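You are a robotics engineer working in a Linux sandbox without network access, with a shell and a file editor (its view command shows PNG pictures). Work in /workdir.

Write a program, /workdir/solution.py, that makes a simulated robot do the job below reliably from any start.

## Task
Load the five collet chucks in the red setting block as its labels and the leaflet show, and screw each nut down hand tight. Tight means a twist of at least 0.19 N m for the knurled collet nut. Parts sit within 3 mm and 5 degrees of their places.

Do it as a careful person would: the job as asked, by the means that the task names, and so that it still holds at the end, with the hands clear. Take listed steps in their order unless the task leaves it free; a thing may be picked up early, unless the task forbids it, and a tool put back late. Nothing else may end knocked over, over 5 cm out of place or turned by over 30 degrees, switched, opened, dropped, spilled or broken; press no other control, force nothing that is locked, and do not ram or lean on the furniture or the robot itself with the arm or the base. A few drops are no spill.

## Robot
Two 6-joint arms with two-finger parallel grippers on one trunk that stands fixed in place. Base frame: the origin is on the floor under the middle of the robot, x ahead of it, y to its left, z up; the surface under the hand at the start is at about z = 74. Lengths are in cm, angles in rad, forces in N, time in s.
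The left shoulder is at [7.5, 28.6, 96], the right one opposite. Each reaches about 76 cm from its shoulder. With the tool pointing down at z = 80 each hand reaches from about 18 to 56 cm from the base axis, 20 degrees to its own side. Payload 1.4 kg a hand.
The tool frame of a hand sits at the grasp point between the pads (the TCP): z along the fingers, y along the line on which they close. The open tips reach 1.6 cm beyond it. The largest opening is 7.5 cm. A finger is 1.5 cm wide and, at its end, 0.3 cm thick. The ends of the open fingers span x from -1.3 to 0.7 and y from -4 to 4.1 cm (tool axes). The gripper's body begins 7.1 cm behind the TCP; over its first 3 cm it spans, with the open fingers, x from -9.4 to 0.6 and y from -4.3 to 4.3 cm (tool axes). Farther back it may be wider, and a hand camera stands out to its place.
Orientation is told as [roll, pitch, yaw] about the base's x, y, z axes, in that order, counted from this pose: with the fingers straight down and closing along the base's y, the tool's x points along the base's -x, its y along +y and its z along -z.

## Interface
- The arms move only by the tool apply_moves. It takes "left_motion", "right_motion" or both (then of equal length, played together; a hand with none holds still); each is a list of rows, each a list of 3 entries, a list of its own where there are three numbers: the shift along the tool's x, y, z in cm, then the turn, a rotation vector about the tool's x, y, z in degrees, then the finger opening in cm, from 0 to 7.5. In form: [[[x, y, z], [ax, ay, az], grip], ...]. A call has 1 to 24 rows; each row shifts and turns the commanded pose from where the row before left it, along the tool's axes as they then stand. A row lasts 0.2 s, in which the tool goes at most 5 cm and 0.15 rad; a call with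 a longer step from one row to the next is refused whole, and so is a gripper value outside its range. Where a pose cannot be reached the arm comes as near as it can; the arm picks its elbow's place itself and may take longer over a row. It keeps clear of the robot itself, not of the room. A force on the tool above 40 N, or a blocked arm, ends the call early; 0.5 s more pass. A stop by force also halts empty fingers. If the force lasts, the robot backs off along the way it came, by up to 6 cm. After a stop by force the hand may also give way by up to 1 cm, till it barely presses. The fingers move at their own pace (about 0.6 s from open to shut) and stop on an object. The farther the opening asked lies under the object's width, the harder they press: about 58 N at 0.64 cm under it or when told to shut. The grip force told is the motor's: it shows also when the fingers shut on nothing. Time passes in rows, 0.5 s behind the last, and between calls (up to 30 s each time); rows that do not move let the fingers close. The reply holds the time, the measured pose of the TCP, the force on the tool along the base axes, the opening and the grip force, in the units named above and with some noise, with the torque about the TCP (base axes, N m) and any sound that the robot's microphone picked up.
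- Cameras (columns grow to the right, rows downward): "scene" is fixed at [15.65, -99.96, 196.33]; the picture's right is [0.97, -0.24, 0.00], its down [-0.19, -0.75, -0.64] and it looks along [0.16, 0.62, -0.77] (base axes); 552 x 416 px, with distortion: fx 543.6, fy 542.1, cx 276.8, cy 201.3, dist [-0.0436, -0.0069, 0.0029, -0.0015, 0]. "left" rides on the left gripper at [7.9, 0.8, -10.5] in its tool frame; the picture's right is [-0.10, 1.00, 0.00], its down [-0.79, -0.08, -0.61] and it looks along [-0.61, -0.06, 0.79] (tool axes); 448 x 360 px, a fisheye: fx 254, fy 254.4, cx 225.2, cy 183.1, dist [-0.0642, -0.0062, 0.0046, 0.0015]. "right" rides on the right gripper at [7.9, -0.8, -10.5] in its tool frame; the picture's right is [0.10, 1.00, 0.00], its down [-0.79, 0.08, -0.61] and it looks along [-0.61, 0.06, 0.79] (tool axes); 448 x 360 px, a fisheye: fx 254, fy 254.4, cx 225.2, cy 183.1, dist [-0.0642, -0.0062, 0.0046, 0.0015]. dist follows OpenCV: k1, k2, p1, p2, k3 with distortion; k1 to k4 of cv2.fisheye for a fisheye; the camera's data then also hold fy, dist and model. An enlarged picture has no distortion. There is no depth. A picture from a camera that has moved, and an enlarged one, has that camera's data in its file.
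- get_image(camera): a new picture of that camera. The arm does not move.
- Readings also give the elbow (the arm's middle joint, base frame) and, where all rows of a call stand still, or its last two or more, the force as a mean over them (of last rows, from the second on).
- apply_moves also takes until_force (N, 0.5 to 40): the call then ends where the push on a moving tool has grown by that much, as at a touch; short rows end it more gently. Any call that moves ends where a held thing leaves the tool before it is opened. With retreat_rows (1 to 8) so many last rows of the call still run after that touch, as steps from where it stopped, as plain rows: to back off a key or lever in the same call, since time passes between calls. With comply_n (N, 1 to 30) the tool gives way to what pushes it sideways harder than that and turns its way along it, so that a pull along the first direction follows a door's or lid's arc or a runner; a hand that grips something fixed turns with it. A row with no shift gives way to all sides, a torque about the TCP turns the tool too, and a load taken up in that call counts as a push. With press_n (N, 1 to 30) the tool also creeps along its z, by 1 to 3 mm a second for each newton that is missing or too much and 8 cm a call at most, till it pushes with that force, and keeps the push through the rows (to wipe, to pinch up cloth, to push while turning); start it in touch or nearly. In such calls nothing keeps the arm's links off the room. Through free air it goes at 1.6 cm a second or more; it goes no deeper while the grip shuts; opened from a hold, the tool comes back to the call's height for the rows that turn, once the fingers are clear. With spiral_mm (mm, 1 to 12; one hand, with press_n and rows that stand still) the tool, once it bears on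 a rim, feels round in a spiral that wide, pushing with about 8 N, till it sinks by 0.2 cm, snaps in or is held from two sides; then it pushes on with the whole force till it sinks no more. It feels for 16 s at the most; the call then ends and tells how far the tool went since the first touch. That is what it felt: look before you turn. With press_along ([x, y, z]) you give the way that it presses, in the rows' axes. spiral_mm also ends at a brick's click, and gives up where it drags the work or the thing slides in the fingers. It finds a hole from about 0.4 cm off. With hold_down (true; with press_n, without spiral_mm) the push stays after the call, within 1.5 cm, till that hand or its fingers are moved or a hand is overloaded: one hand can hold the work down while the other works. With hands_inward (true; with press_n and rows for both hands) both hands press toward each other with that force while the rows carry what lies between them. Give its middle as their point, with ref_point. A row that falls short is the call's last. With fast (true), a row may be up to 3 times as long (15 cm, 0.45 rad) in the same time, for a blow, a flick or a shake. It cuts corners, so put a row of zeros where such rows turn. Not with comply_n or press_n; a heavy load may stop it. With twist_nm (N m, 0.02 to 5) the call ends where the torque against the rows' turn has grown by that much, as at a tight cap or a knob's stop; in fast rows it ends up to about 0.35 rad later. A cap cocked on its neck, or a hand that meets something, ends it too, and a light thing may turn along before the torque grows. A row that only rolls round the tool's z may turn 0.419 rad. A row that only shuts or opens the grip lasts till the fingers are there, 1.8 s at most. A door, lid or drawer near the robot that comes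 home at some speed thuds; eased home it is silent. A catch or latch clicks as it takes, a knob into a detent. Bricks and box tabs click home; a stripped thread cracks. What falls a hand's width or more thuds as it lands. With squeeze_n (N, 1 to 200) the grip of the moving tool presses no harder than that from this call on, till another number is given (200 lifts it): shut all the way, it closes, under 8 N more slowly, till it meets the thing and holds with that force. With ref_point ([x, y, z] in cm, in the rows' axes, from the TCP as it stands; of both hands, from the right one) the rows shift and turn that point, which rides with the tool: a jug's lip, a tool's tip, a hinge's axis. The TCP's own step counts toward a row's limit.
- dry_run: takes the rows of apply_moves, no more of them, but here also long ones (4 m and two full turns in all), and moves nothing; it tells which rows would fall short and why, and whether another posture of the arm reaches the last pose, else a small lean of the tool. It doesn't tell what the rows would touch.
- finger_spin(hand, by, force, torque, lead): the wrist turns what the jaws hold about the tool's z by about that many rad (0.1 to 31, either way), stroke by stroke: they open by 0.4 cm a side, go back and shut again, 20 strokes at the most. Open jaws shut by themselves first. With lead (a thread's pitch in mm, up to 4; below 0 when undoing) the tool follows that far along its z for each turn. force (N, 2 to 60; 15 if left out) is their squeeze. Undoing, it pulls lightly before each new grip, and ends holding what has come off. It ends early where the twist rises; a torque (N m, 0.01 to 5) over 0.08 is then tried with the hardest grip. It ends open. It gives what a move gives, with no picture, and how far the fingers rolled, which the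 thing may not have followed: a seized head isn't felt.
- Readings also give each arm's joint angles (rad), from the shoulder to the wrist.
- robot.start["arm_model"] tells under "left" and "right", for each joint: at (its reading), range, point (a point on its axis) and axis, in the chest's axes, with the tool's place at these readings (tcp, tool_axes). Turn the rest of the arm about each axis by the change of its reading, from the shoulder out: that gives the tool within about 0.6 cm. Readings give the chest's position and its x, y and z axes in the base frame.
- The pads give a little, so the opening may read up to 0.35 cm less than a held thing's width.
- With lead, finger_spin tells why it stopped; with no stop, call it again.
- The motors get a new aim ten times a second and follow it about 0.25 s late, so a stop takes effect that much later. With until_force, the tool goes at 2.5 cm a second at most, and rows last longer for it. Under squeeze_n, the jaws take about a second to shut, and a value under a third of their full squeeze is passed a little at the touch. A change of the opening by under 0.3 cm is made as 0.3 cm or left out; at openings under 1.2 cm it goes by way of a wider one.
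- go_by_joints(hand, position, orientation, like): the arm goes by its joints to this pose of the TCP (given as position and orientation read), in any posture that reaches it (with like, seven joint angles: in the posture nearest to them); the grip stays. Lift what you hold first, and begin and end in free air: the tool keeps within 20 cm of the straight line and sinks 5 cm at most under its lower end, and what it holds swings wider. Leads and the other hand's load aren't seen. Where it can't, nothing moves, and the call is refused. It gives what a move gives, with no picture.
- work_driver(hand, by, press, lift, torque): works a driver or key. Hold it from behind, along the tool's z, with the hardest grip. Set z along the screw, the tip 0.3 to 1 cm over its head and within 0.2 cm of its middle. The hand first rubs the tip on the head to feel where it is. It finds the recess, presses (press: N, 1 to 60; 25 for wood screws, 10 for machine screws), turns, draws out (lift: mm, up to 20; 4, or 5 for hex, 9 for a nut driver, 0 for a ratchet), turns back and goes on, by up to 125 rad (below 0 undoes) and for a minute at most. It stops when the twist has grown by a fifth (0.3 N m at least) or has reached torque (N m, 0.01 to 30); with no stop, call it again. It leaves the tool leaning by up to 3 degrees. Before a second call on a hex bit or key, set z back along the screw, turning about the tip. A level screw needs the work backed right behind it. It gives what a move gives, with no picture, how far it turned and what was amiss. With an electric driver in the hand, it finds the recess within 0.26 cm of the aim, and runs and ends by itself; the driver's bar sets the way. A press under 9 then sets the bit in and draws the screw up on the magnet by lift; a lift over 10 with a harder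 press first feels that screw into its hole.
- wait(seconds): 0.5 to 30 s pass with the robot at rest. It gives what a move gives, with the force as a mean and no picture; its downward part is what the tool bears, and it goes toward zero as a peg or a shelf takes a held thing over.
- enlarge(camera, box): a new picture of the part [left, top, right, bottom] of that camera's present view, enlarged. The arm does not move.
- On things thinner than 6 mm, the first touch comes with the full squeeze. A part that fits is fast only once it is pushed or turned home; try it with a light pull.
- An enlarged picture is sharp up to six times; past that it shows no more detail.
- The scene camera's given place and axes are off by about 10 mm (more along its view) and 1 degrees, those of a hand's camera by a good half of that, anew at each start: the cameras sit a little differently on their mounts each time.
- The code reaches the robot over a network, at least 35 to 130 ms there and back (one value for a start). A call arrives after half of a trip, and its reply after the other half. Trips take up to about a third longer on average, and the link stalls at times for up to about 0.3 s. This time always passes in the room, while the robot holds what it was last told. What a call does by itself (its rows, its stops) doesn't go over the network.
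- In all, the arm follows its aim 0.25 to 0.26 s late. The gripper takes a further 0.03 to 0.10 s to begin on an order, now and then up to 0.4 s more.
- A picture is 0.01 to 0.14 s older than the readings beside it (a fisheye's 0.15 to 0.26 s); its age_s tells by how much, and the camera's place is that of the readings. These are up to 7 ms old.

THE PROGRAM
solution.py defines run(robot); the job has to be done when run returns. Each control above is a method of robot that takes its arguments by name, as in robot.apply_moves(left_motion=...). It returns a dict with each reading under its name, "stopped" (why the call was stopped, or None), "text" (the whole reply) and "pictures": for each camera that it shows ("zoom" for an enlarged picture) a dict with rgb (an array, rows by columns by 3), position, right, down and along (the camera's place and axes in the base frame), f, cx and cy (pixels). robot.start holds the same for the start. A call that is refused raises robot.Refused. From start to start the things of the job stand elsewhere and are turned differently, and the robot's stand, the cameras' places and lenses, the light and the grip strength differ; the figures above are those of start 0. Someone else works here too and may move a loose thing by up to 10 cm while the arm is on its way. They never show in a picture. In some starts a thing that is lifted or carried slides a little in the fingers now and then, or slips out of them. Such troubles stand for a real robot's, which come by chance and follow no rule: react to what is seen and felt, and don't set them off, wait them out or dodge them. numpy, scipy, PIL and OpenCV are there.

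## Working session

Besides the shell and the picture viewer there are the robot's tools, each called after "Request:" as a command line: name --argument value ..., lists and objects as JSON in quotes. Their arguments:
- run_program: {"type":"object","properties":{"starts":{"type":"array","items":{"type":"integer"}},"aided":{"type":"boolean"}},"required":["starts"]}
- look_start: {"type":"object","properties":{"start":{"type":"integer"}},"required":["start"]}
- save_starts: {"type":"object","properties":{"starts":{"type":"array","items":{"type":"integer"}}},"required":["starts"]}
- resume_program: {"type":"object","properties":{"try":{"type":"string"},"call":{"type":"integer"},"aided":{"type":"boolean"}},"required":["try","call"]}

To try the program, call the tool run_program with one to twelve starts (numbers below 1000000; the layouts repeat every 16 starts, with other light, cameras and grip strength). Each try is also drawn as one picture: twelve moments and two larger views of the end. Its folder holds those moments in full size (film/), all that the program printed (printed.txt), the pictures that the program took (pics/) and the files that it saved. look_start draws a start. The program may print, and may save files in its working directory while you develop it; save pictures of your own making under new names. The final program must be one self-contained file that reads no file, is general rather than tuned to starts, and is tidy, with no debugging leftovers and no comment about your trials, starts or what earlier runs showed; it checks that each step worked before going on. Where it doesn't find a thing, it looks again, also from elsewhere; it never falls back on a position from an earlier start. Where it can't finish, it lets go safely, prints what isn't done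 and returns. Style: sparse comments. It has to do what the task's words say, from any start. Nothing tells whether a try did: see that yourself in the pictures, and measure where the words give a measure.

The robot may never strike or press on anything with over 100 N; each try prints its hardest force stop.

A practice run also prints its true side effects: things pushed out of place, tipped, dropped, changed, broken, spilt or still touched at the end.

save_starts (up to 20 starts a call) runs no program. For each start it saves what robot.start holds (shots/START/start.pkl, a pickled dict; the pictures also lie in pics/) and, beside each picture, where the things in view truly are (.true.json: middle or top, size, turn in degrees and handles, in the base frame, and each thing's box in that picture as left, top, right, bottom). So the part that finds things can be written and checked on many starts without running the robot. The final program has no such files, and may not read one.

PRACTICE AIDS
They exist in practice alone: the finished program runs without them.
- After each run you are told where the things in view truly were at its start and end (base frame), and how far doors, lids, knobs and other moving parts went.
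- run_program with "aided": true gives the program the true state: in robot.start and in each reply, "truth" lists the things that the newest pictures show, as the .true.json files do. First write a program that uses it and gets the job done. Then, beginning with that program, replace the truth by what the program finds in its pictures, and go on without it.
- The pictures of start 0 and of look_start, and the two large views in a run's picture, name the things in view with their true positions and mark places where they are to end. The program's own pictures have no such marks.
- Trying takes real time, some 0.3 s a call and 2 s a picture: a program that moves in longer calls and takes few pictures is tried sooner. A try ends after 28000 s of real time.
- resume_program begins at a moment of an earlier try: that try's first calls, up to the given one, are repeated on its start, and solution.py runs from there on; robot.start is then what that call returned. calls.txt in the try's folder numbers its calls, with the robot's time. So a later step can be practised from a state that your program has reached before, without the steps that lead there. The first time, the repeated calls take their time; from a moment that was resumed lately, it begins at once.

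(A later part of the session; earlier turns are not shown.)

```bash
cd /workdir/dev; cat src/65_hands.py src/70_handle.py
```

```text
# ---------------------------------------------------------------- safe moves and close looks

class Hands(Body):
    """Moves that keep clear of the things that are known."""

    def __init__(self, robot):
        super().__init__(robot)
        self.things = []

    def note(self, *what):
        pass

    def resting(self, *but):
        return [t for t in self.things if t not in but and all(t is not arm.load for arm in self.arms)]

    def take(self, reply):
        super().take(reply)
        for arm in self.arms:
            if arm.load:
                arm.load.pose = arm.tool @ arm.hold
        return reply

    def balls(self, arm):
        more = [part_balls(arm.load, arm.hold)] if arm.load else [hand_balls(arm.grip)] * int(abs(arm.grip - arm.width) > 0.5)
        return np.vstack([hand_balls(arm.width)] + more)

    def in_the_way(self, arm):
        other = self.other(arm)
        return self.resting() + [TRUNK] + arm_things(other) + [other.load] * bool(other.load)

    def travel(self, arm, q, margin=2.5, keep_off=()):
        """Goes to these joint angles if there is a free way."""
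        found = route(arm, q, self.balls(arm), self.in_the_way(arm) + list(keep_off), margin)
        arm.assume_free()
        stopped = found and self.drive({arm: found[0]}, found[1] * (0.55 if arm.weight else 1))
        if stopped:
            raise Trouble(stopped)
        return bool(found)

    def park(self, arm):
        return any(self.travel(arm, own_side(arm, PARK), margin) for margin in (2.5, 2.5, 1.0, 0.3))

    def go(self, arm, tool, later=()):
        """Goes to this pose of the tool; the other arm makes way if it has to, for that pose or for later ones."""
        q = arm.inverse(np.array([tool, *later]))[0]
        near = clearance(*arm_balls(arm, q, self.balls(arm)), arm_things(self.other(arm)), 4.0, 0).min() < 3.0
        wide = 3.8 if arm.weight else 2.5
        if near or not self.travel(arm, q[0], wide):
            self.park(self.other(arm))
            if not any(self.travel(arm, q[0], margin) for margin in (wide, 2.0, 1.2, 1.2, 0.5)):
                raise Trouble("no free way")

    def slide(self, arm, pose, speed=0.2, **options):
        """A straight move of the tool."""
        q, room = arm.inverse(blend(arm.tool, pose, int(2 * row_lengths(arm.tool, pose)) + 1))
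        stopped = "out of reach" if room.min() < min(arm.room(arm.true_joints()), 0) - 0.03 else self.drive({arm: q}, speed, **options)
        if stopped:
            raise Trouble(stopped)

    def settle(self, arm, pose, within=0.12, speed=0.2, tries=3):
        """Goes to a pose and makes up for what the soft joints fall short."""
        for _ in range(tries):
            self.slide(arm, pose, speed)
            off = gap(pose, arm.tool)
            if norm(off[:3]) < within and norm(off[3:]) < within / 5:
                break

    def look(self, arm, box=WIDE):
        view, other = super().look(arm, box), self.other(arm)
        view.fingers += arm_things(other)
        return view

    def watch(self, arm, spots, unlike=(), keep_off=(), **wishes):
        """Brings an arm's camera to where it sees these spots."""
        things = self.in_the_way(arm) + list(keep_off)
        blockers = [t for t in self.in_the_way(arm) if t.distance(np.asarray(spots)).min() > 0.1]
        options = vantage(arm, spots, things, blockers, unlike, **wishes)
        for q in options:
            if norm(q - arm.true_joints()) < 1e-3 or self.travel(arm, q, keep_off=keep_off):
                self.note("watch", [], [], norm(arm.camera()[:3, 3] - np.mean(spots, axis=0)), np.degrees(np.arcsin(unit(arm.camera()[:3, 3] - np.mean(spots, axis=0))[2])))
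                return True
        self.note("NOWATCH", [], [], len(options), arm, np.mean(spots, axis=0))
        return False


# ---------------------------------------------------------------- picking up, putting in and turning

HOVER = 0.45
WITHIN = {"chuck": 0.3, "collet": 0.13, "cutter": 0.08, "nut": 0.11}
CHUCK_WEIGHT, CHUCK_CENTRE = 4.6, 7.7


def ring(centre, radius, heights):
    return np.vstack([centre + radius * about(Z, np.arange(6) * np.pi / 3)[..., 0] + height * Z for height in heights])


def lined_up(arm, goal):
    """The tool's pose that puts the held part's foot and axis where the goal has them."""
    lean = turn_between(arm.load.axis, goal[:3, 2])
    tool = swung(arm.tool, lean, arm.load.foot) if norm(turn_vector(lean)) > 0.015 else arm.tool
    return shifted(tool, goal[:3, 3] - arm.load.foot)


def best_fit(part, poses, views, free, reach, **options):
    """Fits a part from each of these poses and keeps the best."""
    trials, options["blockers"] = [part.at(pose) for pose in poses], [t for t in options["blockers"] if t is not part]
    for trial in trials:
        trial.rating = fit(trial, views, free, reach, **options)
    best = max(trials, key=lambda trial: trial.rating)
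    part.pose = best.pose
    return best.rating


class Handler(Hands):
    def __init__(self, robot):
        super().__init__(robot)
        self.bench, self.hints, self.whim = None, [], 0.0

    def planner(self):
        return Planner(self.arms, self.resting(), self.bench, self.whim)

    def lose(self, part):
        """Forgets where a part is, but keeps the place to look at first."""
        self.hints.append(np.r_[part.middle[:2], BENCH + 2])
        self.things.remove(part)

    def near(self, move, later=()):
        """Brings the open hand near to its grip and takes a picture of the part."""
        tool, move.arm.grip = move.part.pose @ move.grip, move.width + SPARE
        self.go(move.arm, backed(tool, BACK), [tool, *later])
        return self.look_at(move.arm, move.part.corners, 1.5)

    def recheck(self, part, view, shift, reach):
        """Fits a resting part to a picture; gives the share of its edges that were met."""
        poses = [part.pose]
        if part.kind == "chuck" and not part.upright:
            poses += [pose for pose in chuck_rests(part.middle, heading(part.axis)) if pose[:3, 2] @ part.axis < 0.995]
        return best_fit(part, poses, [view], freedom(part, shift, shift / 6), reach, blockers=self.resting())

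    def close_in(self, arm, tool):
        self.settle(arm, backed(tool, 1.5), 0.25, 0.3, 2)
        self.settle(arm, tool, 0.14, tries=2)

    def let_go(self, arm, width):
        """Takes the strain off the arm, opens the hand and backs away."""
        self.slide(arm, arm.tool, weight=0.0, fresh=True)
        self.set_grip(arm, width)
        arm.load = None
        self.slide(arm, backed(arm.tool, BACK), 0.3)

    def pick(self, move):
        arm, part = move.arm, move.part
        lift, before = lift_for(part, self.resting(part)), part.at(part.pose)
        view = self.near(move, [shifted(part.pose @ move.grip, lift * Z)])
        if len(Probes(part, view, part.middle, self.resting(), 220).uv) > 30:
            met = self.recheck(part, view, 0.25, 0.7)
            self.note("pregrasp", [view], [part], met, part.foot - before.foot)
            if met < 0.4 or norm(part.middle - before.middle) > 1.2:
                self.lose(part)
                raise Trouble(f"the {part.kind} is not where it was")
        tool = part.pose @ move.grip
        if norm(part.foot - before.foot) > 0.6 and tool_costs(arm, tool[None], np.array([move.width]), lift, self.resting(part), -0.5) >= NEVER:
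            raise Trouble(f"the {part.kind} needs another grip")
        self.close_in(arm, tool)
        self.set_grip(arm, 0, squeeze_n=200)
        self.note("closed", [], [], arm.width, move.width, gap(tool, arm.tool))
        square = min(move.width, 2 * part.shape.radius)
        if not square - 0.5 < arm.width < move.width + 0.25:
            self.let_go(arm, move.width + SPARE)
            self.lose(part)
            raise Trouble(f"the {part.kind} is not between the fingers")
        hold, arm.slant = inverse(arm.tool) @ part.pose, abs(move.grip[2, 1])
        centre = carry(hold, [move.height * Z])[0]
        askew = np.clip((arm.width + 0.1 - square) / (move.width - square), 0, 1) if move.width > square + 0.05 else 0
        hold = swung(hold, turn_between(hold[:3, 2], unit(hold[:3, 2] * [1, askew, 1])), centre)
        arm.load, arm.hold, arm.pivot, part.origin = part, shifted(hold, -centre[1] * Y), centre * [1, 0, 1], part.foot.copy()
        if part.kind == "chuck":
            arm.lever = carry(arm.hold, [CHUCK_CENTRE * Z])[0]
            self.slide(arm, shifted(arm.tool, 0.2 * Z), weight=CHUCK_WEIGHT)
        self.slide(arm, shifted(arm.tool, lift * Z), 0.3)

    def check_hold(self, arm, views, reach, wide=False):
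        """Fits the held part to pictures, as it may have slid or swung in the fingers."""
        part, axes, pivot = arm.load, arm.tool[:3, :3], carry(arm.tool, [arm.pivot])[0]
        options = dict(free=leeway((0.25, 0.1, 0.25), (0.012 + arm.slant / 2, 0.05), 0.012, axes), blockers=self.things, centre=pivot)
        start = part.pose
        met = best_fit(part, [start], views, reach=reach, **options)
        if met < (0.65 if wide else 0.45):
            swings = (0, -0.15, 0.15, -0.3, 0.3) + (-0.45, 0.45, -0.65, 0.65) * (part.kind == "chuck")
            poses = [shifted(swung(start, about(axes[:, 1], swing), pivot), -slid * Z) for swing in swings for slid in (0, 0.8)]
            met = best_fit(part, [part.pose] + poses, views, reach=0.7, **options)
        self.note("hold", views, [part], met, part.foot - start[:3, 3], np.degrees(gap(start, part.pose)[3:]))
        part.pose = part.pose if met > 0.3 else start
        arm.hold = inverse(arm.tool) @ part.pose
        arm.lever = carry(arm.hold, [CHUCK_CENTRE * Z])[0]

    def bring(self, arm, seat):
        """Carries the held part to above a seat; the other hand's camera comes to watch."""
        part, lift = arm.load, seat.mouth - seat.drop + HIGH_HOVER
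        table = inverse(arm.hold)[None], np.array([arm.width])
        costs = grip_costs(arm, seat.pose(seat.drop), table, lift, self.resting() + [TRUNK], True)[0]
        if costs.min() >= NEVER:
            costs = grip_costs(arm, seat.pose(seat.drop + 0.4), table, lift - 1.4, self.resting() + [TRUNK], True)[0]
        if costs.min() >= NEVER:
            raise Trouble(f"the {part.kind} cannot be put there in this grip")
        low = seat.pose(seat.drop) @ SPINS[costs.argmin()] @ inverse(arm.hold)
        later = [low, backed(low, BACK)]
        self.go(arm, shifted(low, lift * Z), later)
        if seat.holder:
            spots = ring(seat.pose(seat.mouth)[:3, 3], part.shape.radius * (part.kind != "chuck") + 0.3, (0.2, 1.4))
            keep_off = [thing for tool in later for thing in arm_things(arm, arm.inverse(tool)[0])]
            self.watch(self.other(arm), spots, [arm.camera()[:3, 3]], keep_off, steep=0.45)

    def steer(self, arm, goal, within, tries, speed=0.15):
        """Brings the held part to a pose by the readings, pushing only lightly; gives how far it stays above."""
        for _ in range(tries):
            self.slide(arm, lined_up(arm, goal), speed)
            off = arm.load.foot - goal[:3, 3]
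            if norm(off[:2]) < within and abs(off[2]) < 0.2:
                break
        self.note("steer", [], [], _, off, np.degrees(turn_vector(turn_between(arm.load.axis, goal[:3, 2]))))
        return off[2]

    def aim(self, arm, guide, goal):
        """Lines the held part up above the thing that it is to meet, as both cameras see them."""
        part, within = arm.load, WITHIN[arm.load.kind]
        for attempt in range(5):
            spots = [part.foot, part.point(0, 0, min(part.shape.length, 8)), goal[:3, 3] - 2.5 * Z]
            views = [self.look_at(eye, spots, part.shape.radius + 0.8) for eye in self.arms]
            known = fit(guide, views, leeway(0), 0.45, 0.25, self.things)
            self.note("guide", views, [guide], known)
            self.check_hold(arm, views, 0.3 if attempt else 0.7)
            off = part.foot - goal[:3, 3]
            if norm(off[:2]) < within * (1 + 0.1 * attempt) and abs(off[2]) < 0.3 and part.axis @ goal[:3, 2] > 0.9995:
                return
            self.steer(arm, goal, 0.8 * within, 3)

    def enter(self, arm, seat, guide):
        for _ in range(4):
            self.aim(arm, guide, seat.pose(seat.mouth + HOVER))
            if self.steer(arm, seat.pose(seat.mouth - 0.6), 1.0, 2) < 0.35:
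                return
            self.slide(arm, lined_up(arm, seat.pose(seat.mouth + 1.5)), fresh=True)
        raise Trouble(f"the {arm.load.kind} does not go in")

    def put(self, arm, seat, guide=None):
        """Puts the held part into its seat or down on the bench, and lets go."""
        part = arm.load
        self.bring(arm, seat)
        if part.kind == "chuck" or not seat.holder:
            self.check_hold(arm, [self.look_at(eye, part.corners, 2.5) for eye in (self.arms if seat.holder else [arm])], 0.7, True)
            if part.axis @ seat.place[:3, 2] < 0.99:
                self.bring(arm, seat)
        if seat.holder:
            self.enter(arm, seat, guide or seat.holder)
        else:
            self.steer(arm, seat.pose(0.6), 0.5, 2, 0.25)
        if guide:
            self.steer(arm, seat.pose(0.8), 0.2, 1, 0.25)
            self.aim(arm, seat.holder, seat.pose(0.6))
        elif part.foot[2] > seat.pose(seat.drop + 1.5)[2, 3]:
            self.steer(arm, seat.pose(seat.drop + 0.7), 0.2, 1, 0.25)
        self.steer(arm, seat.pose(seat.drop - 0.1), 1.0, 2)
        self.let_go(arm, arm.width + SPARE + 0.1)
        part.pose = seat.pose()

    def locate(self, part, seat, heights):
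        """Looks at a part on its holder with both cameras; gives its height above the seat, or None if it is not there."""
        for again in range(3):
            views = [self.look_at(arm, part.at(seat.pose()).corners, 1.5) for arm in self.arms]
            known = fit(seat.holder, views, leeway(0), 0.45, 0.25, self.things)
            met = best_fit(part, [seat.pose(h) for h in heights], views, leeway((0.08, 0.08, 0.15), 0.012), 0.4, blockers=self.things)
            height = part.foot[2] - seat.place[2, 3]
            self.note("locate", views, [part, seat.holder], known, met, part.foot - seat.place[:3, 3], part.axis)
            part.pose = seat.pose(height)
            if met > 0.42:
                return height, views
            if again < 2:
                arm = self.arms[again]
                self.watch(arm, ring(part.middle, part.shape.radius + 0.3, (0.5, 1.5)), [view.eye for view in views], steep=0.5)
        return None, views

    def surround(self, part, angle, holder):
        """Brings an open hand round a seated part so that it can turn it; gives the arm, the axis' foot and a stroke's angle."""
        move, stroke = self.planner().turn(part, angle)
        if move.cost >= NEVER:
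            raise Trouble(f"no hand can turn the {part.kind}")
        tool = part.pose @ move.grip
        view = self.near(move, [swung(tool, about(Z, t * stroke), part.foot) for t in (0.25, 0.5, 0.75, 1)])
        eye = view.eye.copy()
        known = fit(holder, [view], leeway(0), 0.45, 0.25, self.things)
        error = (view.eye - eye) * (known > 0.4)
        self.note("surround", [view], [holder, part], move.arm, move.cost, np.degrees(stroke), known, error)
        self.close_in(move.arm, shifted(tool, -error))
        return move.arm, part.foot - error, stroke

    def twist(self, arm, foot, angle, speed, press, most, squeeze):
        """One stroke about an upright axis; gives how far it went and whether the torque stopped it."""
        self.set_grip(arm, 0, squeeze_n=squeeze)
        start = arm.tool
        way = [shifted(swung(start, about(Z, t * angle), foot), -press(t) * Z) for t in np.linspace(0, 1, 15)[1:]]
        stopped = self.drive({arm: arm.inverse(np.array(way))[0]}, speed, twist_nm=most)
        turned = turn_vector(arm.tool[:3, :3] @ start[:3, :3].T)[2]
        self.note("twist", [], [], arm.width, np.degrees(angle), np.degrees(turned), arm.tool[2, 3] - start[2, 3], *self.feel(arm), stopped)
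        if stopped and "torque" not in stopped:
            raise Trouble(stopped)
        return turned, bool(stopped)
```

```bash
cd /workdir/dev; cat src/80_job.py; cat x_run.py harness.py
```

```text
# ---------------------------------------------------------------- the job

CLUTTER = Thing("clutter", Shape(boxes=[span((15, 90), 80, (BENCH, BENCH + 4))]), frame())
PITCH, NUT_TRAVEL, NUT_TURN = 0.15, 0.62, 26.0


class Station:
    """A pocket of the block, and the parts that are in it."""

    def __init__(self, block, pocket, size):
        self.block, self.size, self.parts, self.done, self.turned = block, size, {}, set(), 0.0
        self.base = block.pose @ frame(pos=np.r_[pocket, 0.75])

    def needs(self, kind):
        return kind, self.size * (kind in ("collet", "cutter"))

    def seat(self, kind):
        holder, height, mouth, drop = {"chuck": (None, 0, 6.9, 0.85), "collet": ("chuck", 10.25, 2.28, 1.2),
                                       "cutter": ("collet", 10.25, 3.66, 0.8),
                                       "nut": ("chuck", 12.35, CUTTERS[self.size].length - 2.1, 0)}[kind]
        return Seat(shifted(self.base, height * Z), self.parts.get(holder, self.block), mouth, drop)


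class Job(Handler):
    def __init__(self, robot):
        super().__init__(robot)
        self.stations = []

    def loose(self, kind):
        return [t for t in self.resting() if t.kind == kind and all(t is not s.parts.get(kind) for s in self.stations)]

    def missing(self):
        wanted = Counter(station.needs(kind) for station in self.stations for kind in KINDS)
        return list((wanted - Counter((thing.kind, thing.size) for thing in self.things)).elements())

    def get_bearings(self):
        """Looks over the bench, learns the arms' errors and finds the block, its labels and the parts."""
        left, right = self.arms
        self.drive({right: [own_side(right, PARK)]})
        views = []
        for poses in zip(SURVEY, SURVEY[::-1]):
            for arm in self.arms:
                arm.assume_free()
            self.drive({arm: [own_side(arm, q)] for arm, q in zip(self.arms, poses)})
            views += [Body.look(self, arm) for arm in self.arms]
        self.make_out(views)

    def make_out(self, views):
        tracks, tips, cloud = calibrate(views, self.arms)
        self.things = find_fixtures(Evidence(views), cloud)
        level(views, self.arms, tracks, tips, [thing for thing in self.things if thing.kind in FIXTURES])
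        evidence, block = Evidence(views), self.things[0]
        self.bench = bench_outline(evidence)
        self.stations = [Station(block, pocket, size) for pocket, size in zip(POCKETS, read_labels(evidence, block))]
        self.find_all(views)

    def find_all(self, views):
        """Finds the missing parts in pictures of the whole bench, and looks closer where these leave doubt."""
        evidence = Evidence(views, self.resting(), self.bench)
        sure, doubtful = find_parts(evidence, self.missing())
        self.things += sure
        self.note("found", [], [], sure, "doubtful", doubtful, "missing", self.missing())
        spots = [thing.middle for thing in doubtful[:2]] + leftovers(evidence) if self.missing() else []
        seen = []
        for spot in spots:
            if self.missing() and len(seen) < 8 and all(norm(spot - other) > 7 for other in seen):
                seen.append(spot)
                self.inspect(spot)

    def inspect(self, spot):
        """Looks for missing parts round a spot, from three sides."""
        views, arms = [], sorted(self.arms, key=lambda arm: -arm.side * spot[1])
        for arm in [arms[0], arms[0], arms[int(abs(spot[1]) < 20)], arms[0]]:
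            arm.grip = 7.5
            if len(views) < 3 and self.watch(arm, ring(spot, 3, [1.5]), [view.eye for view in views], [CLUTTER], steep=1.1, far=25):
                views.append(self.look(arm))
        sure, doubtful = find_parts(Evidence(views, self.resting(), self.bench, spot[:2], 18), self.missing())
        self.things += sure
        self.note("inspect", views, sure + doubtful, spot, sure, [t.rating for t in sure], doubtful, [t.rating for t in doubtful])

    def search(self, kind):
        """Looks where parts were last seen, and then over the whole bench again."""
        if self.hints:
            while self.hints and self.missing():
                self.inspect(self.hints.pop())
            self.hints = []
            if all(other != kind for other, _ in self.missing()):
                return
        views = []
        for arm in self.arms:
            arm.grip = 7.5
            self.park(self.other(arm))
            for q in own_side(arm, SURVEY):
                if clearance(*arm_balls(arm, q, hand_balls(7.5)), self.in_the_way(arm), 3.0) > 2.0 and self.travel(arm, q):
                    views.append(self.look(arm))
        for old in [thing for thing in self.things[1:] if thing.kind in FIXTURES]:
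            others = [thing for thing in self.things if thing.kind in PAINT and thing is not old]
            if fit(old, best_views(old, views, self.things, 8), leeway((0.3, 0.3, 0), 0, 0.01), 0.6, blockers=self.things) < 0.6 * old.rating:
                old.pose = (find_fixture(old.kind, Evidence(views), others) or old).pose
        self.find_all(views)

    def transfer(self, move, station=None):
        part, seat = move.part, move.seat
        self.note("MOVE", [], [], part, move.arm, move.cost, "to", station and station.size, seat.place[:3, 3], move.grip[2, 3], np.degrees(np.arccos(-move.grip[2, 2])))
        self.pick(move)
        self.put(move.arm, seat, station.parts["cutter"] if station and part.kind == "nut" else None)
        if station:
            station.parts[part.kind] = part
        elif self.recheck(part, self.look_at(move.arm, part.corners, 2.0), 0.4, 1.0) < 0.5:
            self.lose(part)

    def fetch(self, part, stations):
        """Brings a part from an awkward place to a better one, if there is a way."""
        planner, seats = self.planner(), [s.seat(part.kind) for s in stations if s.needs(part.kind)[1] == part.size]
        move = planner.relay(part, seats) or planner.relay(part, seats, True)
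        if move:
            self.transfer(move)
        return bool(move)

    def fetch_early(self, stage):
        """Brings forward the parts that will be out of reach once the block has been filled up to their turn."""
        things = [thing for thing in self.things if thing.kind in PAINT]
        for kind in KINDS:
            planner = Planner(self.arms, things, self.bench)
            for part in self.loose(kind) if KINDS.index(kind) > KINDS.index(stage) and kind != "cutter" else ():
                if planner.least_take(part) > AWKWARD:
                    self.fetch(part, self.stations)
            things = things + [new_part(*s.needs(kind), s.seat(kind).pose()) for s in self.stations]

    def place_next(self, kind, stations):
        """Puts the handiest part of this kind in, or moves it to a better place first."""
        planner, parts = self.planner(), self.loose(kind)
        if not parts or self.hints:
            return self.search(kind)
        moves = {(part, station): planner.move(part, station.seat(kind))
                 for part in parts for station in stations if station.needs(kind)[1] == part.size}
        table = [[min(moves[part, station].cost, 12) if (part, station) in moves else NEVER for station in stations] for part in parts]
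        pairs = sorted(((parts[i], stations[j]) for i, j in zip(*linear_sum_assignment(table))), key=lambda pair: moves[pair].cost)
        options = [(moves[pairs[0]], pairs[0][1])]
        for tight, (part, station) in itertools.product((False, True), pairs):
            if min(move.cost for move, _ in options) > (3 * AWKWARD if tight or len(options) > 1 else AWKWARD + 2 * self.whim):
                relay = planner.relay(part, [s.seat(kind) for s in stations if (part, s) in moves][:3], tight)
                options += [(relay, None)] * bool(relay)
                options += [(planner.move(part, station.seat(kind), True), station)] if tight and kind in ("chuck", "cutter") else []
        move, station = min(options, key=lambda option: option[0].cost)
        if move.cost < NEVER:
            return self.transfer(move, station)
        part = pairs[0][0]
        neighbours = [t for other in KINDS for t in self.loose(other) if t is not part and norm(t.middle - part.middle) < 14]
        if not any(self.fetch(t, self.stations) for t in sorted(neighbours, key=lambda t: part.distance(t.middle)) if t.kind != "cutter"):
            raise Trouble(f"no hand can take the {kind}")

    def gone(self, station, part):
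        del station.parts[part.kind]
        self.lose(part)
        return Trouble(f"the {part.kind} is not in its seat")

    def engage(self, station):
        """Turns a chuck until its slots drop over the keys."""
        chuck, seat = station.parts["chuck"], station.seat("chuck")
        for attempt in range(6):
            arm = min(self.arms, key=lambda a: norm(a.tool[:3, 3] - chuck.middle))
            height, views = self.locate(chuck, seat, (0, 0.85))
            if height is None:
                raise self.gone(station, chuck)
            if height < 0.35:
                chuck.pose = seat.pose()
                return
            chuck.pose = seat.pose(0.85)
            if max(unit(view.eye - chuck.middle)[2] for view in views) < 0.85 and self.watch(arm, ring(chuck.foot, 2.1, [9.3]), steep=1.4, far=18):
                views = [self.look_at(arm, chuck.corners)]
                fit(chuck, views, leeway(0), 0.45, 0.25, self.things)
            off = wrap(heading(seat.place[:3, 0]) - slot_yaw(chuck, views, self.things), np.pi)
            self.note("slot", views, [], np.degrees(off))
            arm, foot, stroke = self.surround(chuck, off + np.copysign(0.22 + 0.12 * attempt, off), chuck)
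            width = arm.grip
            self.twist(arm, foot, stroke, 0.35, lambda t: min(8 * t, 1) * 0.6, 0.25, 15)
            self.let_go(arm, width)
        raise Trouble("the chuck does not drop over the keys")

    def tighten(self, station):
        """Screws a nut down until the torque stops two strokes in a row."""
        nut, seat = station.parts["nut"], station.seat("nut")
        height, _ = self.locate(nut, seat, (0, -0.3, -NUT_TRAVEL, 0.3))
        if height is None:
            station.turned = 0.0
            raise self.gone(station, nut)
        nut.pose = seat.pose(max(min(height, 0) - 0.1, -NUT_TRAVEL))
        arm, foot, stroke = self.surround(nut, -2.5, seat.holder)
        start, width, stops = arm.tool, arm.grip, 0
        limit = max(station.turned, NUT_TURN) + 12
        while stops < 2 and station.turned < limit:
            speed = 0.7 if station.turned - stroke < NUT_TURN - 2.5 and not stops else 0.3
            squeeze = 32 if station.turned < NUT_TURN + 5 else 200
            before, station.turned = station.turned, station.turned - stroke
            turned, stopped = self.twist(arm, foot, stroke, speed, lambda t: 0.1 * t * abs(stroke), 0.35, squeeze)
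            stops, station.turned = (stops + 1 if turned > -0.7 else 1) * stopped, before - turned
            self.set_grip(arm, width)
            if stops < 2:
                sunk = max(PITCH * turned / (2 * np.pi), seat.place[2, 3] - NUT_TRAVEL - nut.foot[2])
                start, nut.pose = shifted(start, sunk * Z), shifted(nut.pose, sunk * Z)
                way = [swung(start, about(Z, t * turned), foot) for t in np.linspace(1, 0, 12)[1:]]
                self.drive({arm: arm.inverse(np.array(way))[0]}, fresh=True)
        self.let_go(arm, width)
        height, _ = self.locate(nut, seat, (0, -0.3, -NUT_TRAVEL))
        self.note("tightened", [], [], stops, station.turned / 2 / np.pi, height)
        if stops < 2 or height is None or height > 0.2 - NUT_TRAVEL or station.turned < NUT_TURN - 4 and not self.whim:
            raise Trouble("the nut is not down tight")

    def finish(self, kind, station):
        """Brings a part that has been put in home, and checks it."""
        part, seat = station.parts[kind], station.seat(kind)
        if kind == "chuck":
            self.engage(station)
        elif kind == "nut":
            self.tighten(station)
        else:
            height, _ = self.locate(part, seat, (0, seat.drop, 2))
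            if height is None:
                raise self.gone(station, part)
            if height > 0.3:
                del station.parts[kind]
                raise Trouble(f"the {kind} is not home")
            part.pose = seat.pose()
        station.done.add(kind)

    def set_aside(self, arm):
        """Puts the held part back into the stand, or down on the bench."""
        part, planner = arm.load, self.planner()
        seats = planner.rests(part, 12)
        for stand in (thing for thing in self.things if thing.kind == "stand" and part.kind == "cutter"):
            places = [frame(pos=stand.point(x, y, 0.4)) for x, y in STAND_HOLES]
            seats += [Seat(place, stand, 2.2, 0.5) for place in places if norm(place[:3, 3] - part.origin) < 1]
        table = inverse(arm.hold)[None], np.array([arm.width])
        self.put(arm, min(seats, key=lambda s: grip_costs(arm, s.pose(s.drop), table, HIGH_HOVER, planner.things, True).min() - 5 * bool(s.holder)))

    def recover(self):
        """Frees both hands after a step has failed."""
        self.wait()
        for arm in self.arms:
            arm.assume_free()
            if arm.load and abs(arm.load.distance(arm.tool[:3, 3] + arm.width / 2 * arm.tool[:3, 1])) < 2 and arm.width > 0.35:
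                self.slide(arm, shifted(arm.tool, lift_for(arm.load, self.resting()) * Z), 0.3)
                self.set_aside(arm)
            elif arm.grip == 0:
                if arm.load:
                    self.lose(arm.load)
                arm.load = None
                self.let_go(arm, max(arm.width, 1.0) + SPARE)

    def load(self, kind):
        """Does one step of the leaflet at all five pockets."""
        failures, early = 0, True
        for _ in range(60):
            stations = [station for station in self.stations if kind not in station.done]
            if not stations:
                return
            try:
                if any(arm.load or arm.grip == 0 for arm in self.arms):
                    self.recover()
                begun = [station for station in stations if kind in station.parts]
                if begun:
                    self.finish(kind, begun[0])
                    failures = self.whim = 0
                elif early:
                    self.fetch_early(kind)
                    early = False
                else:
                    self.place_next(kind, stations)
            except (Trouble, self.robot.Refused) as trouble:
                self.note("TROUBLE", [], [], trouble)
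                failures += 1
                self.whim, early = 0.5 * (failures - 1), early and failures < 3
                if failures > 8:
                    raise Trouble(trouble) from None
            self.save()
        raise Trouble(f"the {kind}s cannot all be found")

    def wind_up(self):
        """Puts down what is still held, and takes the hands away from the work."""
        for step in (self.recover, self.recover, *(functools.partial(self.park, arm) for arm in self.arms)):
            try:
                step()
            except (Trouble, self.robot.Refused) as trouble:
                print("While clearing the hands:", trouble)

    def work(self):
        try:
            if not self.stations:
                self.get_bearings()
            for kind in KINDS:
                self.load(kind)
        except (Trouble, self.robot.Refused) as trouble:
            print("Stopped:", trouble)
        self.wind_up()
        undone = [f"{kind} for {station.size} mm" for kind in KINDS for station in self.stations if kind not in station.done]
        print("Not done: " + (", ".join(undone) or "the whole job") if undone or not self.stations else "All five chucks are loaded and tight.")


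def run(robot):
    Job(robot).work()
class Leave(BaseException):
    pass


def run(robot):
    job = spied(Job)(robot, RESUME(robot) if "RESUME" in globals() else None)
    save = job.save
    def check(tag=""):
        save(tag)
        if os.path.exists("/workdir/dev/STOP") or os.path.exists("STOP") or job.reply["clock"] > LIMIT: raise Leave
    job.save = check
    job.SKIP = job.SKIP + ("save", "SKIP")
    try:
        job.work()
    except Leave:
        print("left")
    except Exception:
        traceback.print_exc(file=job.log); job.log.flush(); print(traceback.format_exc()[-400:])
    import resource
    job.note("END", [], [], resource.getrusage(0).ru_maxrss // 1024, "MB")


LIMIT = 3300
import pickle, time, os, traceback
np.set_printoptions(precision=2, suppress=True, linewidth=220)


class Spy:
    def __init__(self, robot, log):
        self._r, self._log, self.start, self.Refused, self.n = robot, log, robot.start, robot.Refused, 0

    def __getattr__(self, name):
        def call(**kw):
            r = getattr(self._r, name)(**kw)
            self.n += 1
            if name != 'enlarge':
                with open('moves.pkl', 'ab') as f: pickle.dump((self.n, name, kw, {k: v for k, v in r.items() if k not in ('pictures', 'truth')}), f)
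            if r.get("stopped"):
                print("  call", self.n, name, {k: v for k, v in kw.items() if "motion" not in k and k not in ("press_along", "ref_point")}, "->", r.get("stopped"), file=self._log, flush=True)
            if "sound" in r["text"]:
                print("  SOUND", self.n, r["text"][r["text"].index("sound"):][:120].replace("\n", " "), file=self._log, flush=True)
            return r
        return call


def fmt(x):
    if isinstance(x, (float, np.floating)): return "%.2f" % x
    if isinstance(x, Thing): return "%s%s@%s" % (x.kind, x.size or "", x.middle.round(1))
    if isinstance(x, Arm): return x.name
    if isinstance(x, (list, tuple)): return "(" + " ".join(map(fmt, x)) + ")"
    return str(x)


SHAPES = dict(block=BLOCK, rack=RACK, stand=STAND, strip=STRIP, leaflet=LEAFLET, chuck=CHUCK, nut=NUT, **{"collet%d" % z: COLLETS[z] for z in SIZES}, **{"cutter%d" % z: CUTTERS[z] for z in SIZES})
SHAPES.update(fl=FINGERS[1], fr=FINGERS[-1], hand=HAND, **{"link%d" % i: s for i, s in enumerate(LINKS)})


def flat(o, memo):
    """Plain containers only, so that any later version of the code can load it."""
    if id(o) in memo: return memo[id(o)]
    if o is TRUNK or o is CLUTTER: return None
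    if isinstance(o, Shape):
        return {"__shape": [k for k, v in SHAPES.items() if v is o][0]}
    if type(o).__name__ in ("Arm", "View", "Thing", "Seat", "Move", "Station"):
        memo[id(o)] = d = {"__cls": type(o).__name__}
        d["v"] = {k: flat(v, memo) for k, v in vars(o).items()}
        return d
    if isinstance(o, dict): return {"__dict": [(flat(k, memo), flat(v, memo)) for k, v in o.items()]}
    if isinstance(o, (list, tuple, set)): return type(o)(flat(v, memo) for v in o) if not isinstance(o, set) else {"__set": [flat(v, memo) for v in o]}
    return o


def unflat(o, memo):
    if isinstance(o, dict):
        if id(o) in memo: return memo[id(o)]
        if "__shape" in o: return SHAPES[o["__shape"]]
        if "__set" in o: return {unflat(v, memo) for v in o["__set"]}
        if "__dict" in o: return {unflat(k, memo): unflat(v, memo) for k, v in o["__dict"]}
        memo[id(o)] = x = object.__new__(globals()[o["__cls"]])
        vars(x).update({k: unflat(v, memo) for k, v in o["v"].items()})
        return x
    if isinstance(o, (list, tuple)): return type(o)(unflat(v, memo) for v in o)
    return o


def overlay(v, things, blockers=(), sc=1):
    im = (255 * (v.rgb / 255.) ** 0.7).astype(np.uint8)
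    if sc != 1: im = cv2.resize(im, None, fx=sc, fy=sc, interpolation=cv2.INTER_CUBIC)
    for t, col in zip(things, itertools.cycle([(255, 0, 255), (0, 255, 0), (0, 200, 255)])):
        if not len(t.shape.rims) + len(t.shape.lines): continue
        for u in Probes(t, v, t.middle, list(blockers), 130).uv:
            cv2.circle(im, tuple(np.int32((u * sc + (sc - 1) / 2) * 16)), 12, col, -1, cv2.LINE_AA, 4)
    return im


def spied(cls):
    class Dev(cls):
        SKIP = ("robot", "log", "reply", "t0", "evidence", "shot", "c0")

        def __init__(self, robot, resume=None):
            self.log, self.t0, self.shot, self.c0 = open("log.txt", "a"), time.time(), 0, time.process_time()
            if resume is None:
                super().__init__(Spy(robot, self.log))
            else:
                self.robot, self.reply = Spy(robot, self.log), robot.start
                n, state = pickle.load(open(resume, "rb"))
                vars(self).update(unflat(state, {}))
                self.robot.n = n
                self.take(robot.wait(seconds=0.5)); self.robot.n += 1

        def note(self, tag, views=(), things=(), *what):
            name = ""
            if len(views):
                self.shot += 1
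                name = "n%03d_%s" % (self.shot, tag)
                ims = [overlay(v, things, getattr(self, "things", [])) for v in views]
                cv2.imwrite(name + ".jpg", np.hstack(ims)[..., ::-1], [cv2.IMWRITE_JPEG_QUALITY, 88])
                pickle.dump(flat((list(views), list(things), list(self.things)), {}), open(name + ".pkl", "wb"))
            print("[%d t%.0f r%.0f c%.0f]" % (self.robot.n, self.reply["clock"], time.time() - self.t0, time.process_time() - self.c0), name or tag, *map(fmt, what), file=self.log, flush=True)

        def save(self, tag=""):
            pickle.dump((self.robot.n, flat({k: v for k, v in vars(self).items() if k not in self.SKIP}, {})), open("state%04d.pkl" % self.robot.n, "wb"))
            self.note("SAVED " + tag)

        def feel(self, arm):
            return np.array(self.reply.get(arm.name + "_mean force", self.reply[arm.name + "_ft_force"])), np.array(self.reply[arm.name + "_torque"])
    return Dev
```

```bash
cd /workdir/dev; cat st.py m.py ed.py; ls ../runs | tail -20; grep -n "n03[5-9]\|n04[0-2]" -A3 ../runs/020_start37/log.txt | head -70
```

```text
"""st.py RUNPREFIX: one line per MOVE"""
import sys,glob,re
for d in sorted(sum((glob.glob(f'/workdir/runs/{p}*') for p in sys.argv[1:]),[])):
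    print('==',d.split('/')[-1]);cur=None;t0=0
    for l in open(d+'/log.txt'):
        m=re.match(r'\[(\d+) t(\d+) r(\d+) c(\d+)\] (n\d+_)?(\w+) ?(.*)',l)
        if not m:
            if 'SOUND' in l or 'Error' in l: print(' !'+l.strip()[:70],end='')
            continue
        n,t,r,c,pic,tag,w=m.groups();v=w.replace('[',' ').replace(']',' ').split()
        if tag=='MOVE':
            k=re.match(r'(\w+)@\[(.*?)\] (\w)\w+ (\S+) to (\w+) \[.*\] (\S+) (\S+)',w);p=k[2].split()
            print(f"\n{n} {k[1]}({float(p[0]):.0f},{float(p[1]):.0f}){k[3]} c{float(k[4]):.1f}>{k[5][:2]} g{float(k[6]):.1f}/{float(k[7]):.0f}",end='')
        elif tag=='pregrasp': print(f" p{v[0][2:]}",end='')
        elif tag=='hold':
            big=max(abs(float(x)) for x in v[1:4]);print(f" h{v[0][2:]}"+(f"({big:.1f})" if big>.5 else ''),end='')
        elif tag=='guide' and float(v[0])<.5: print(f" G{v[0][2:]}",end='')
        elif tag=='locate': print(f" L{v[0][2:]}/{v[1][2:]}z{float(v[4]):.2f}",end='')
        elif tag=='slot': print(f" s{float(v[0]):.0f}",end='')
        elif tag=='surround': print(f" S{float(v[2]):.0f}",end='')
        elif tag=='twist': print('|' if 'torque' in w else 'x' if 'left the' in w else '.',end='')
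        elif tag=='tightened': print(f" T{v[1]}",end='')
        elif tag=='TROUBLE': print(' !!'+re.sub(r'stopped in row \d+ \(\w+ hand\): |; the commanded.*','',w),end='')
        elif tag in('inspect','found','sweep'): print(f" <{tag}{pic or ''}{w[w.rfind('missing'):] if tag=='found' else ''}>",end='')
        elif tag=='END': print(f"\nEND t{t} r{r} c{c}",end='')
    print()
import sys,glob,cv2,numpy as np
d=sys.argv[1];cols=int(sys.argv[2]);ims=[]
for k in sys.argv[3:]:
    for f in sorted(glob.glob(f'/workdir/runs/{d}/n{int(k):03d}_*.jpg')):
        im=cv2.imread(f)
        for j in range(im.shape[1]//448):
            x=im[:,448*j:448*j+448].copy();cv2.putText(x,f.split('/')[-1][:-4],(4,16),0,.55,(0,255,255),2);ims.append(x)
ims+=[ims[0]*0]*(-len(ims)%cols)
m=np.vstack([np.hstack(ims[i:i+cols]) for i in range(0,len(ims),cols)])
sc=min(1,1500/m.shape[1]);cv2.imwrite('/tmp/a.png',cv2.resize(m,None,fx=sc,fy=sc,interpolation=cv2.INTER_AREA))
def sub(f,a,b,n=1):
    import glob
    p=glob.glob('/workdir/dev/src/'+f+'*')[0];s=open(p).read();assert s.count(a)>=1,(f,a);assert n==0 or s.count(a)==1,('many',f,a);open(p,'w').write(s.replace(a,b))
def redo(f,name,new):
    """replace a whole def (top-level or method) by name"""
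    import glob,re
    p=glob.glob('/workdir/dev/src/'+f+'*')[0];s=open(p).read()
    m=re.search(r'^( *)def %s\(.*?\n(?=\n*(?:\1\S|\S|\Z))'%name,s,re.S|re.M);assert m,name
    open(p,'w').write(s[:m.start()]+new.strip('\n')+'\n'*bool(new.strip())+s[m.end():])
017_start30
017_start31
018_start19
018_start21
019_start16
019_start17
019_start23
019_start30
020_start34
020_start35
020_start36
020_start37
020_start38
020_start39
020_start40
020_start41
020_start42
020_start43
020_start44
020_start45
89:[212 t372 r693 c45] n035_locate 0.78 0.75 [0.11 0.12 0.77] [-0.   -0.01  1.  ]
90-[213 t376 r697 c45] watch 17.98 82.82
91:[214 t376 r698 c45] n036_slot -75.72
92:[216 t379 r703 c45] n037_surround right 2.49 -115.83 0.65 [ 0.04 -0.01  0.01]
93-[222 t399 r732 c45] twist 2.64 -115.83 -115.17 -0.89 [-3.8 -3.8  0.4] [0.03 0.03 0.08] None
94:[227 t403 r740 c46] n038_locate 0.71 0.68 [ 0.1  -0.11 -0.03] [-0.02  0.02  1.  ]
95-[227 t403 r740 c46] SAVED 
96-[227 t403 r740 c46] MOVE chuck@[49.7  8.6 76.1] left 1.86 to 10 [55.73 -6.12 74.75] 10.90 70.00
97:[230 t412 r750 c46] n039_pregrasp 0.94 [-0.09 -0.08 -0.14]
98-[235 t420 r760 c46] closed 0.00 2.72 [ 0.43  0.34 -0.68 -0.02  0.01 -0.01]
99-[238 t425 r767 c46] TROUBLE the chuck is not between the fingers
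100-[238 t425 r767 c46] SAVED 
--
104:[244 t435 r782 c48] n040_inspect [49.57  8.56 76.  ] (chuck@[49.5  9.2 76. ]) (0.84) () ()
105-[244 t435 r782 c48] SAVED 
106-[244 t435 r782 c49] MOVE chuck@[53.4 40.7 75.9] left 3.44 to 6 [55.64 13.07 74.75] 8.61 60.00
107:[246 t440 r788 c49] n041_pregrasp 0.72 [-0.06  0.13 -0.03]
108-[250 t446 r794 c49] closed 4.58 4.55 [-0.06  0.21  0.16 -0.01 -0.   -0.01]
109-[255 t460 r820 c49] watch 20.50 20.83
110:[257 t460 r824 c49] n042_hold 0.74 [ 0.18 -0.04  0.16] [ 1.29 -0.61  0.  ]
111-[259 t460 r828 c50] n043_guide 0.82
112-[259 t460 r828 c50] n044_hold 0.77 [ 0.08 -0.02  0.04] [-0.72  1.19 -0.02]
113-[260 t463 r832 c50] steer 0 [-0.03 -0.17  0.06] [0.38 0.07 0.  ]
```

```bash
cd /workdir/dev; grep -n "n10[6-9]\|n11[0-1]" -A3 ../runs/020_start39/log.txt | cut -c1-220 | head -40; echo; grep -n "n22[0-3]" -A3 ../runs/020_start45/log.txt | cut -c1-220 | head -40
```

```text
232:[535 t908 r1598 c71] n106_hold 0.89 [-0.02 -0.    0.06] [0.   0.11 0.  ]
233-[536 t910 r1601 c71] steer 0 [-0.02 -0.01 -0.03] [ 0.8 -0.1  0. ]
234-[537 t912 r1602 c71] steer 0 [ 0.01 -0.01  0.14] [0.79 0.01 0.  ]
235-[540 t916 r1608 c71] SAVED 
236:[542 t916 r1611 c71] n107_locate 0.74 0.94 [0.02 0.01 0.02] [ 0.01 -0.    1.  ]
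237-[542 t916 r1611 c71] SAVED 
238-[542 t916 r1612 c72] MOVE collet9@[42.1 -9.3 75.9] right 0.76 to 9 [55.89 -4.92 85.  ] 3.29 30.00
239:[545 t925 r1621 c72] n108_pregrasp 0.89 [ 0.38 -0.3  -0.02]
240-[549 t930 r1626 c72] closed 0.00 1.95 [ 0.12 -0.12  0.24  0.   -0.   -0.  ]
241-[552 t934 r1629 c72] TROUBLE the collet is not between the fingers
242-[552 t934 r1629 c72] SAVED 
--
246:[558 t945 r1645 c73] n109_inspect [42.47 -9.57 76.  ] (collet9@[ 46.8 -13.2  75.9]) (0.65) () ()
247-[558 t945 r1645 c73] SAVED 
248-[558 t945 r1645 c73] MOVE collet9@[ 46.8 -13.2  75.9] right 0.76 to 9 [55.89 -4.92 85.  ] 3.29 30.00
249:[561 t956 r1657 c74] n110_pregrasp 0.91 [ 0.03  0.04 -0.02]
250-[566 t963 r1662 c74] closed 1.85 1.95 [-0.11  0.14  0.18 -0.   -0.    0.  ]
251-[569 t971 r1673 c74] watch 27.22 18.97
252:[571 t971 r1676 c74] n111_guide 0.70
253-[571 t971 r1676 c74] n112_hold 0.84 [ 0.15 -0.09  0.14] [-0.16  0.2  -0.  ]
254-[574 t975 r1682 c74] steer 2 [-0.02 -0.01 -0.02] [-0.01 -0.44  0.  ]
255-[576 t975 r1684 c74] n113_guide 0.76

514:[1089 t1749 r3102 c94] n220_locate 0.80 0.76 [-0.    0.04 -0.57] [ 0.01 -0.    1.  ]
515-[1089 t1749 r3102 c94] tightened 2 4.06 -0.57
516-[1089 t1749 r3102 c94] SAVED 
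517-[1089 t1749 r3102 c94] MOVE nut@[ 29.8 -26.5  75.2] left 0.58 to 9 [50.37 -0.2  87.1 ] 1.94 30.00
518:[1092 t1759 r3112 c94] n221_pregrasp 0.43 [-0.11  0.41 -0.02]
519-[1096 t1764 r3116 c94] closed 0.00 3.50 [-0.02 -0.02  0.02  0.    0.    0.  ]
520-[1099 t1767 r3119 c94] TROUBLE the nut is not between the fingers
521-[1099 t1767 r3119 c94] SAVED 
--
525:[1104 t1774 r3129 c95] n222_inspect [ 29.66 -26.12  76.  ] (nut@[ 31.9 -35.7  75.1]) (0.77) () ()
526-[1104 t1774 r3129 c95] SAVED 
527-[1104 t1774 r3129 c95] MOVE nut@[ 31.9 -35.7  75.1] right 0.83 to 9 [50.37 -0.2  87.1 ] 1.84 40.00
528:[1107 t1784 r3139 c95] n223_pregrasp 0.64 [-0.07 -0.29  0.13]
529-[1112 t1791 r3146 c95] closed 3.36 3.50 [-0.17 -0.13  0.05  0.   -0.   -0.  ]
530-[1115 t1800 r3160 c95] watch 18.20 16.40
531-[1117 t1800 r3162 c95] n224_guide 0.52
```

```bash
cd /workdir/dev; python3 m.py 020_start37 4 39 40; cp /tmp/a.png /tmp/a1.png; python3 m.py 020_start39 4 108 109; cp /tmp/a.png /tmp/a2.png; python3 m.py 020_start45 4 221 222; python3 -c "
import cv2,numpy as np
cv2.imwrite('/tmp/a.png',np.vstack([cv2.imread(f) for f in ('/tmp/a1.png','/tmp/a2.png','/tmp/a.png')]))"
```

```text
(no output)
```

View /tmp/a.png

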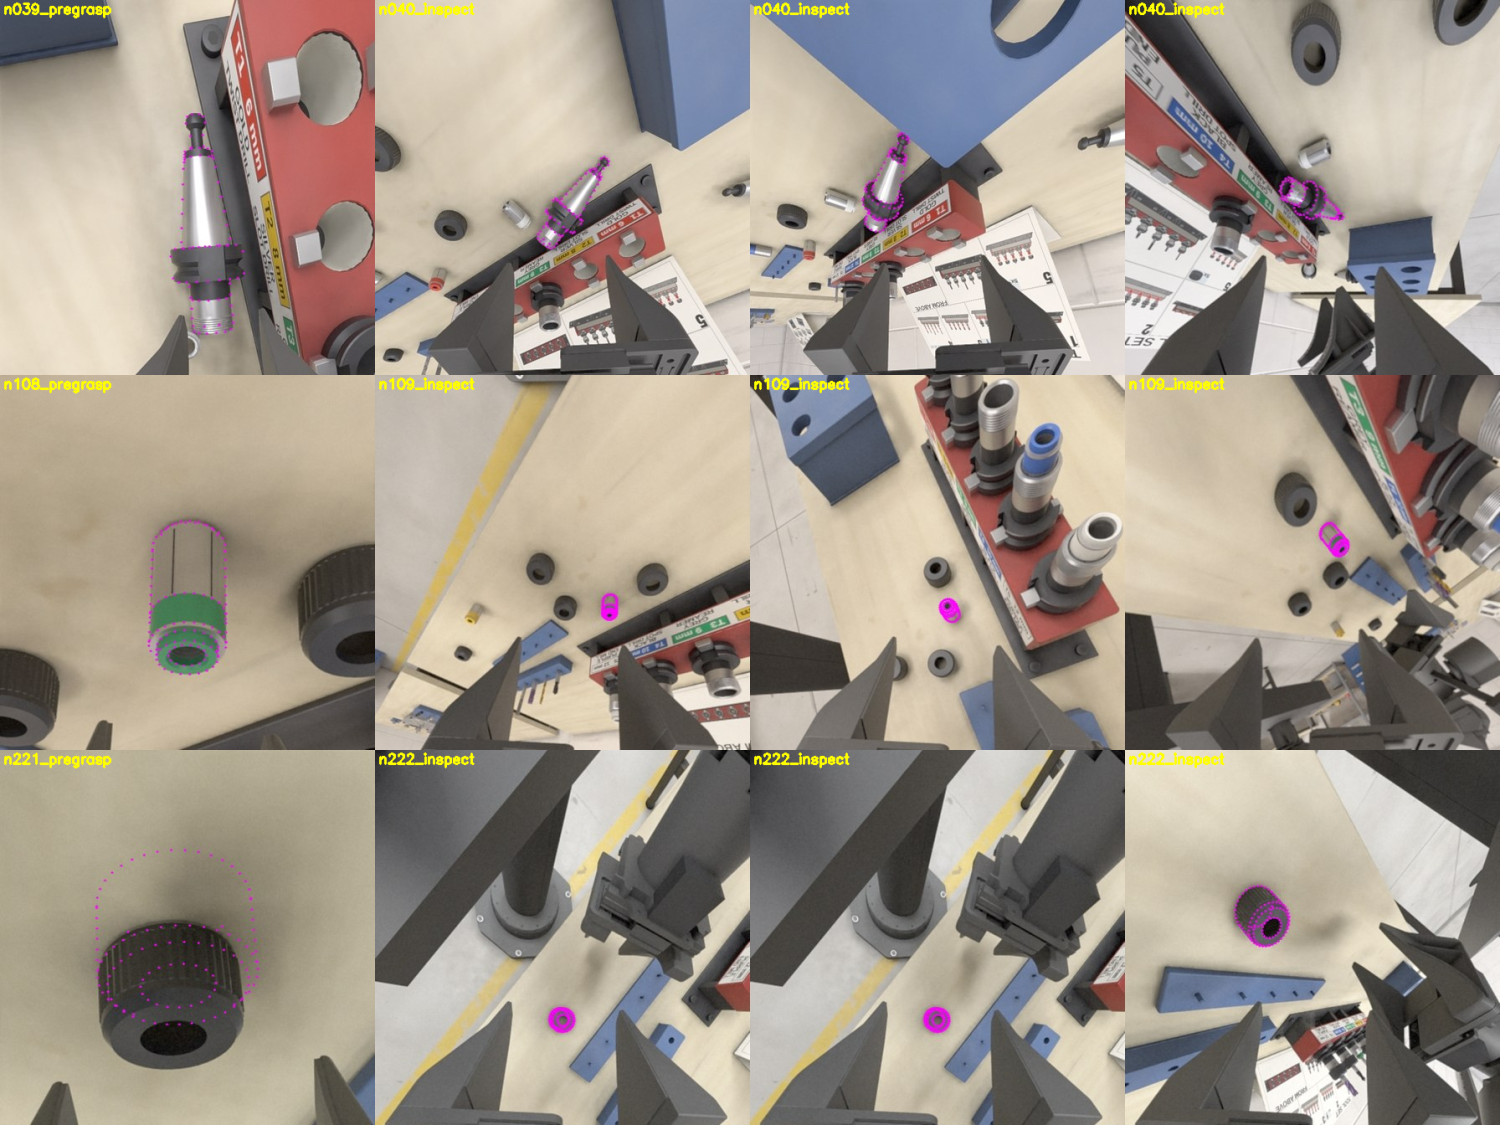

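```bash
cd /workdir/dev; cat calls.py; python3 calls.py 020_start37 229 238 | cut -c1-260; ls ../runs/020_start37 | grep -v "^n[0-9]\|^state"; grep -h pregrasp ../runs/020*/log.txt | awk '{print $6}' | sort -n | head -40 | tr '\n' ' '
```

```text
from util import *
import sys
M=moves(sys.argv[1])
for n,name,kw,r in (M if isinstance(M,list) else M.values()):
    if int(sys.argv[2])<=n<=int(sys.argv[3]):
        h=[h for h in('left','right') if h+'_motion' in kw]
        print(n,name,h,len(kw[h[0]+'_motion']) if h else '',{k:v for k,v in kw.items() if 'motion' not in k})
        for a in h: print('    ',np.array(r[a+'_position']),np.degrees(r[a+'_orientation']).round(),'F',np.array(r[a+'_ft_force']),'T',np.array(r[a+'_torque']),'w',r[a+'_width'],r[a+'_grasp_force'],np.array(r[a+'_joint angles']),(r['stopped'] or '')[:50])
229 apply_moves ['left'] 20 {}
     [48.18  2.59 81.84] [ 15.  15. -92.] F [-9.4  9.7  0.1] T [-0.08 -0.04  0.07] w 3.92 0.1 [ 0.76  1.19  0.    0.71  1.22  1.94 -0.89] 
231 apply_moves ['left'] 5 {}
     [48.2   2.94 78.99] [ 15.  16. -94.] F [ 4.4 -6.3  2.7] T [-0.04  0.16  0.01] w 3.92 0.0 [ 0.76  1.2   0.    0.81  1.1   1.95 -0.92] 
232 apply_moves ['left'] 3 {}
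     [48.22  2.97 78.91] [ 15.  16. -94.] F [-1.7  0.1  4.6] T [0.   0.16 0.01] w 3.92 0.0 [ 0.76  1.2   0.    0.82  1.1   1.96 -0.92] 
233 apply_moves ['left'] 4 {}
     [48.55  3.12 78.77] [ 15.  17. -93.] F [-1.6 -0.3  8.5] T [0.02 0.31 0.  ] w 3.92 0.1 [ 0.75  1.21  0.    0.8   1.1   1.96 -0.92] 
234 apply_moves ['left'] 4 {}
     [48.94  4.08 78.45] [ 17.  18. -93.] F [-0.4 -2.4 15.2] T [-0.05  0.5   0.01] w 3.92 0.0 [ 0.74  1.2   0.    0.85  1.06  2.   -0.93] 
235 apply_moves ['left'] 1 {'squeeze_n': 200}
     [48.64  3.27 77.54] [ 16.  16. -92.] F [-3.1 -1.3 10.7] T [0.22 0.02 0.06] w 0.0 42.3 [ 0.75  1.21  0.    0.84  1.04  1.96 -0.91] 
236 apply_moves ['left'] 7 {}
     [48.72  3.16 77.74] [ 16.  16. -92.] F [-8.4  8.2  1.1] T [ 0.   -0.03  0.  ] w 0.0 41.7 [ 0.75  1.22  0.    0.83  1.05  1.96 -0.9 ] 
237 apply_moves ['left'] 1 {}
     [47.05  3.22 77.39] [ 12.  16. -93.] F [-4.3  0.4  0.7] T [-0.01  0.08  0.03] w 3.86 0.0 [ 0.76  1.22  0.    0.83  1.11  1.92 -0.9 ] 
238 apply_moves ['left'] 6 {}
     [48.31  2.22 82.29] [ 16.  15. -92.] F [-2.   2.   0.3] T [-0.09  0.02  0.  ] w 3.89 0.1 [ 0.77  1.19  0.    0.69  1.22  1.95 -0.89] 
calls.txt
film
film.png
log.txt
moves.pkl
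pics
printed.txt
solution.py
0.04 0.18 0.35 0.43 0.45 0.48 0.49 0.58 0.62 0.62 0.63 0.63 0.64 0.64 0.65 0.66 0.66 0.67 0.67 0.67 0.68 0.68 0.68 0.69 0.69 0.69 0.69 0.70 0.70 0.70 0.70 0.70 0.71 0.71 0.71 0.71 0.71 0.71 0.71 0.71 
```

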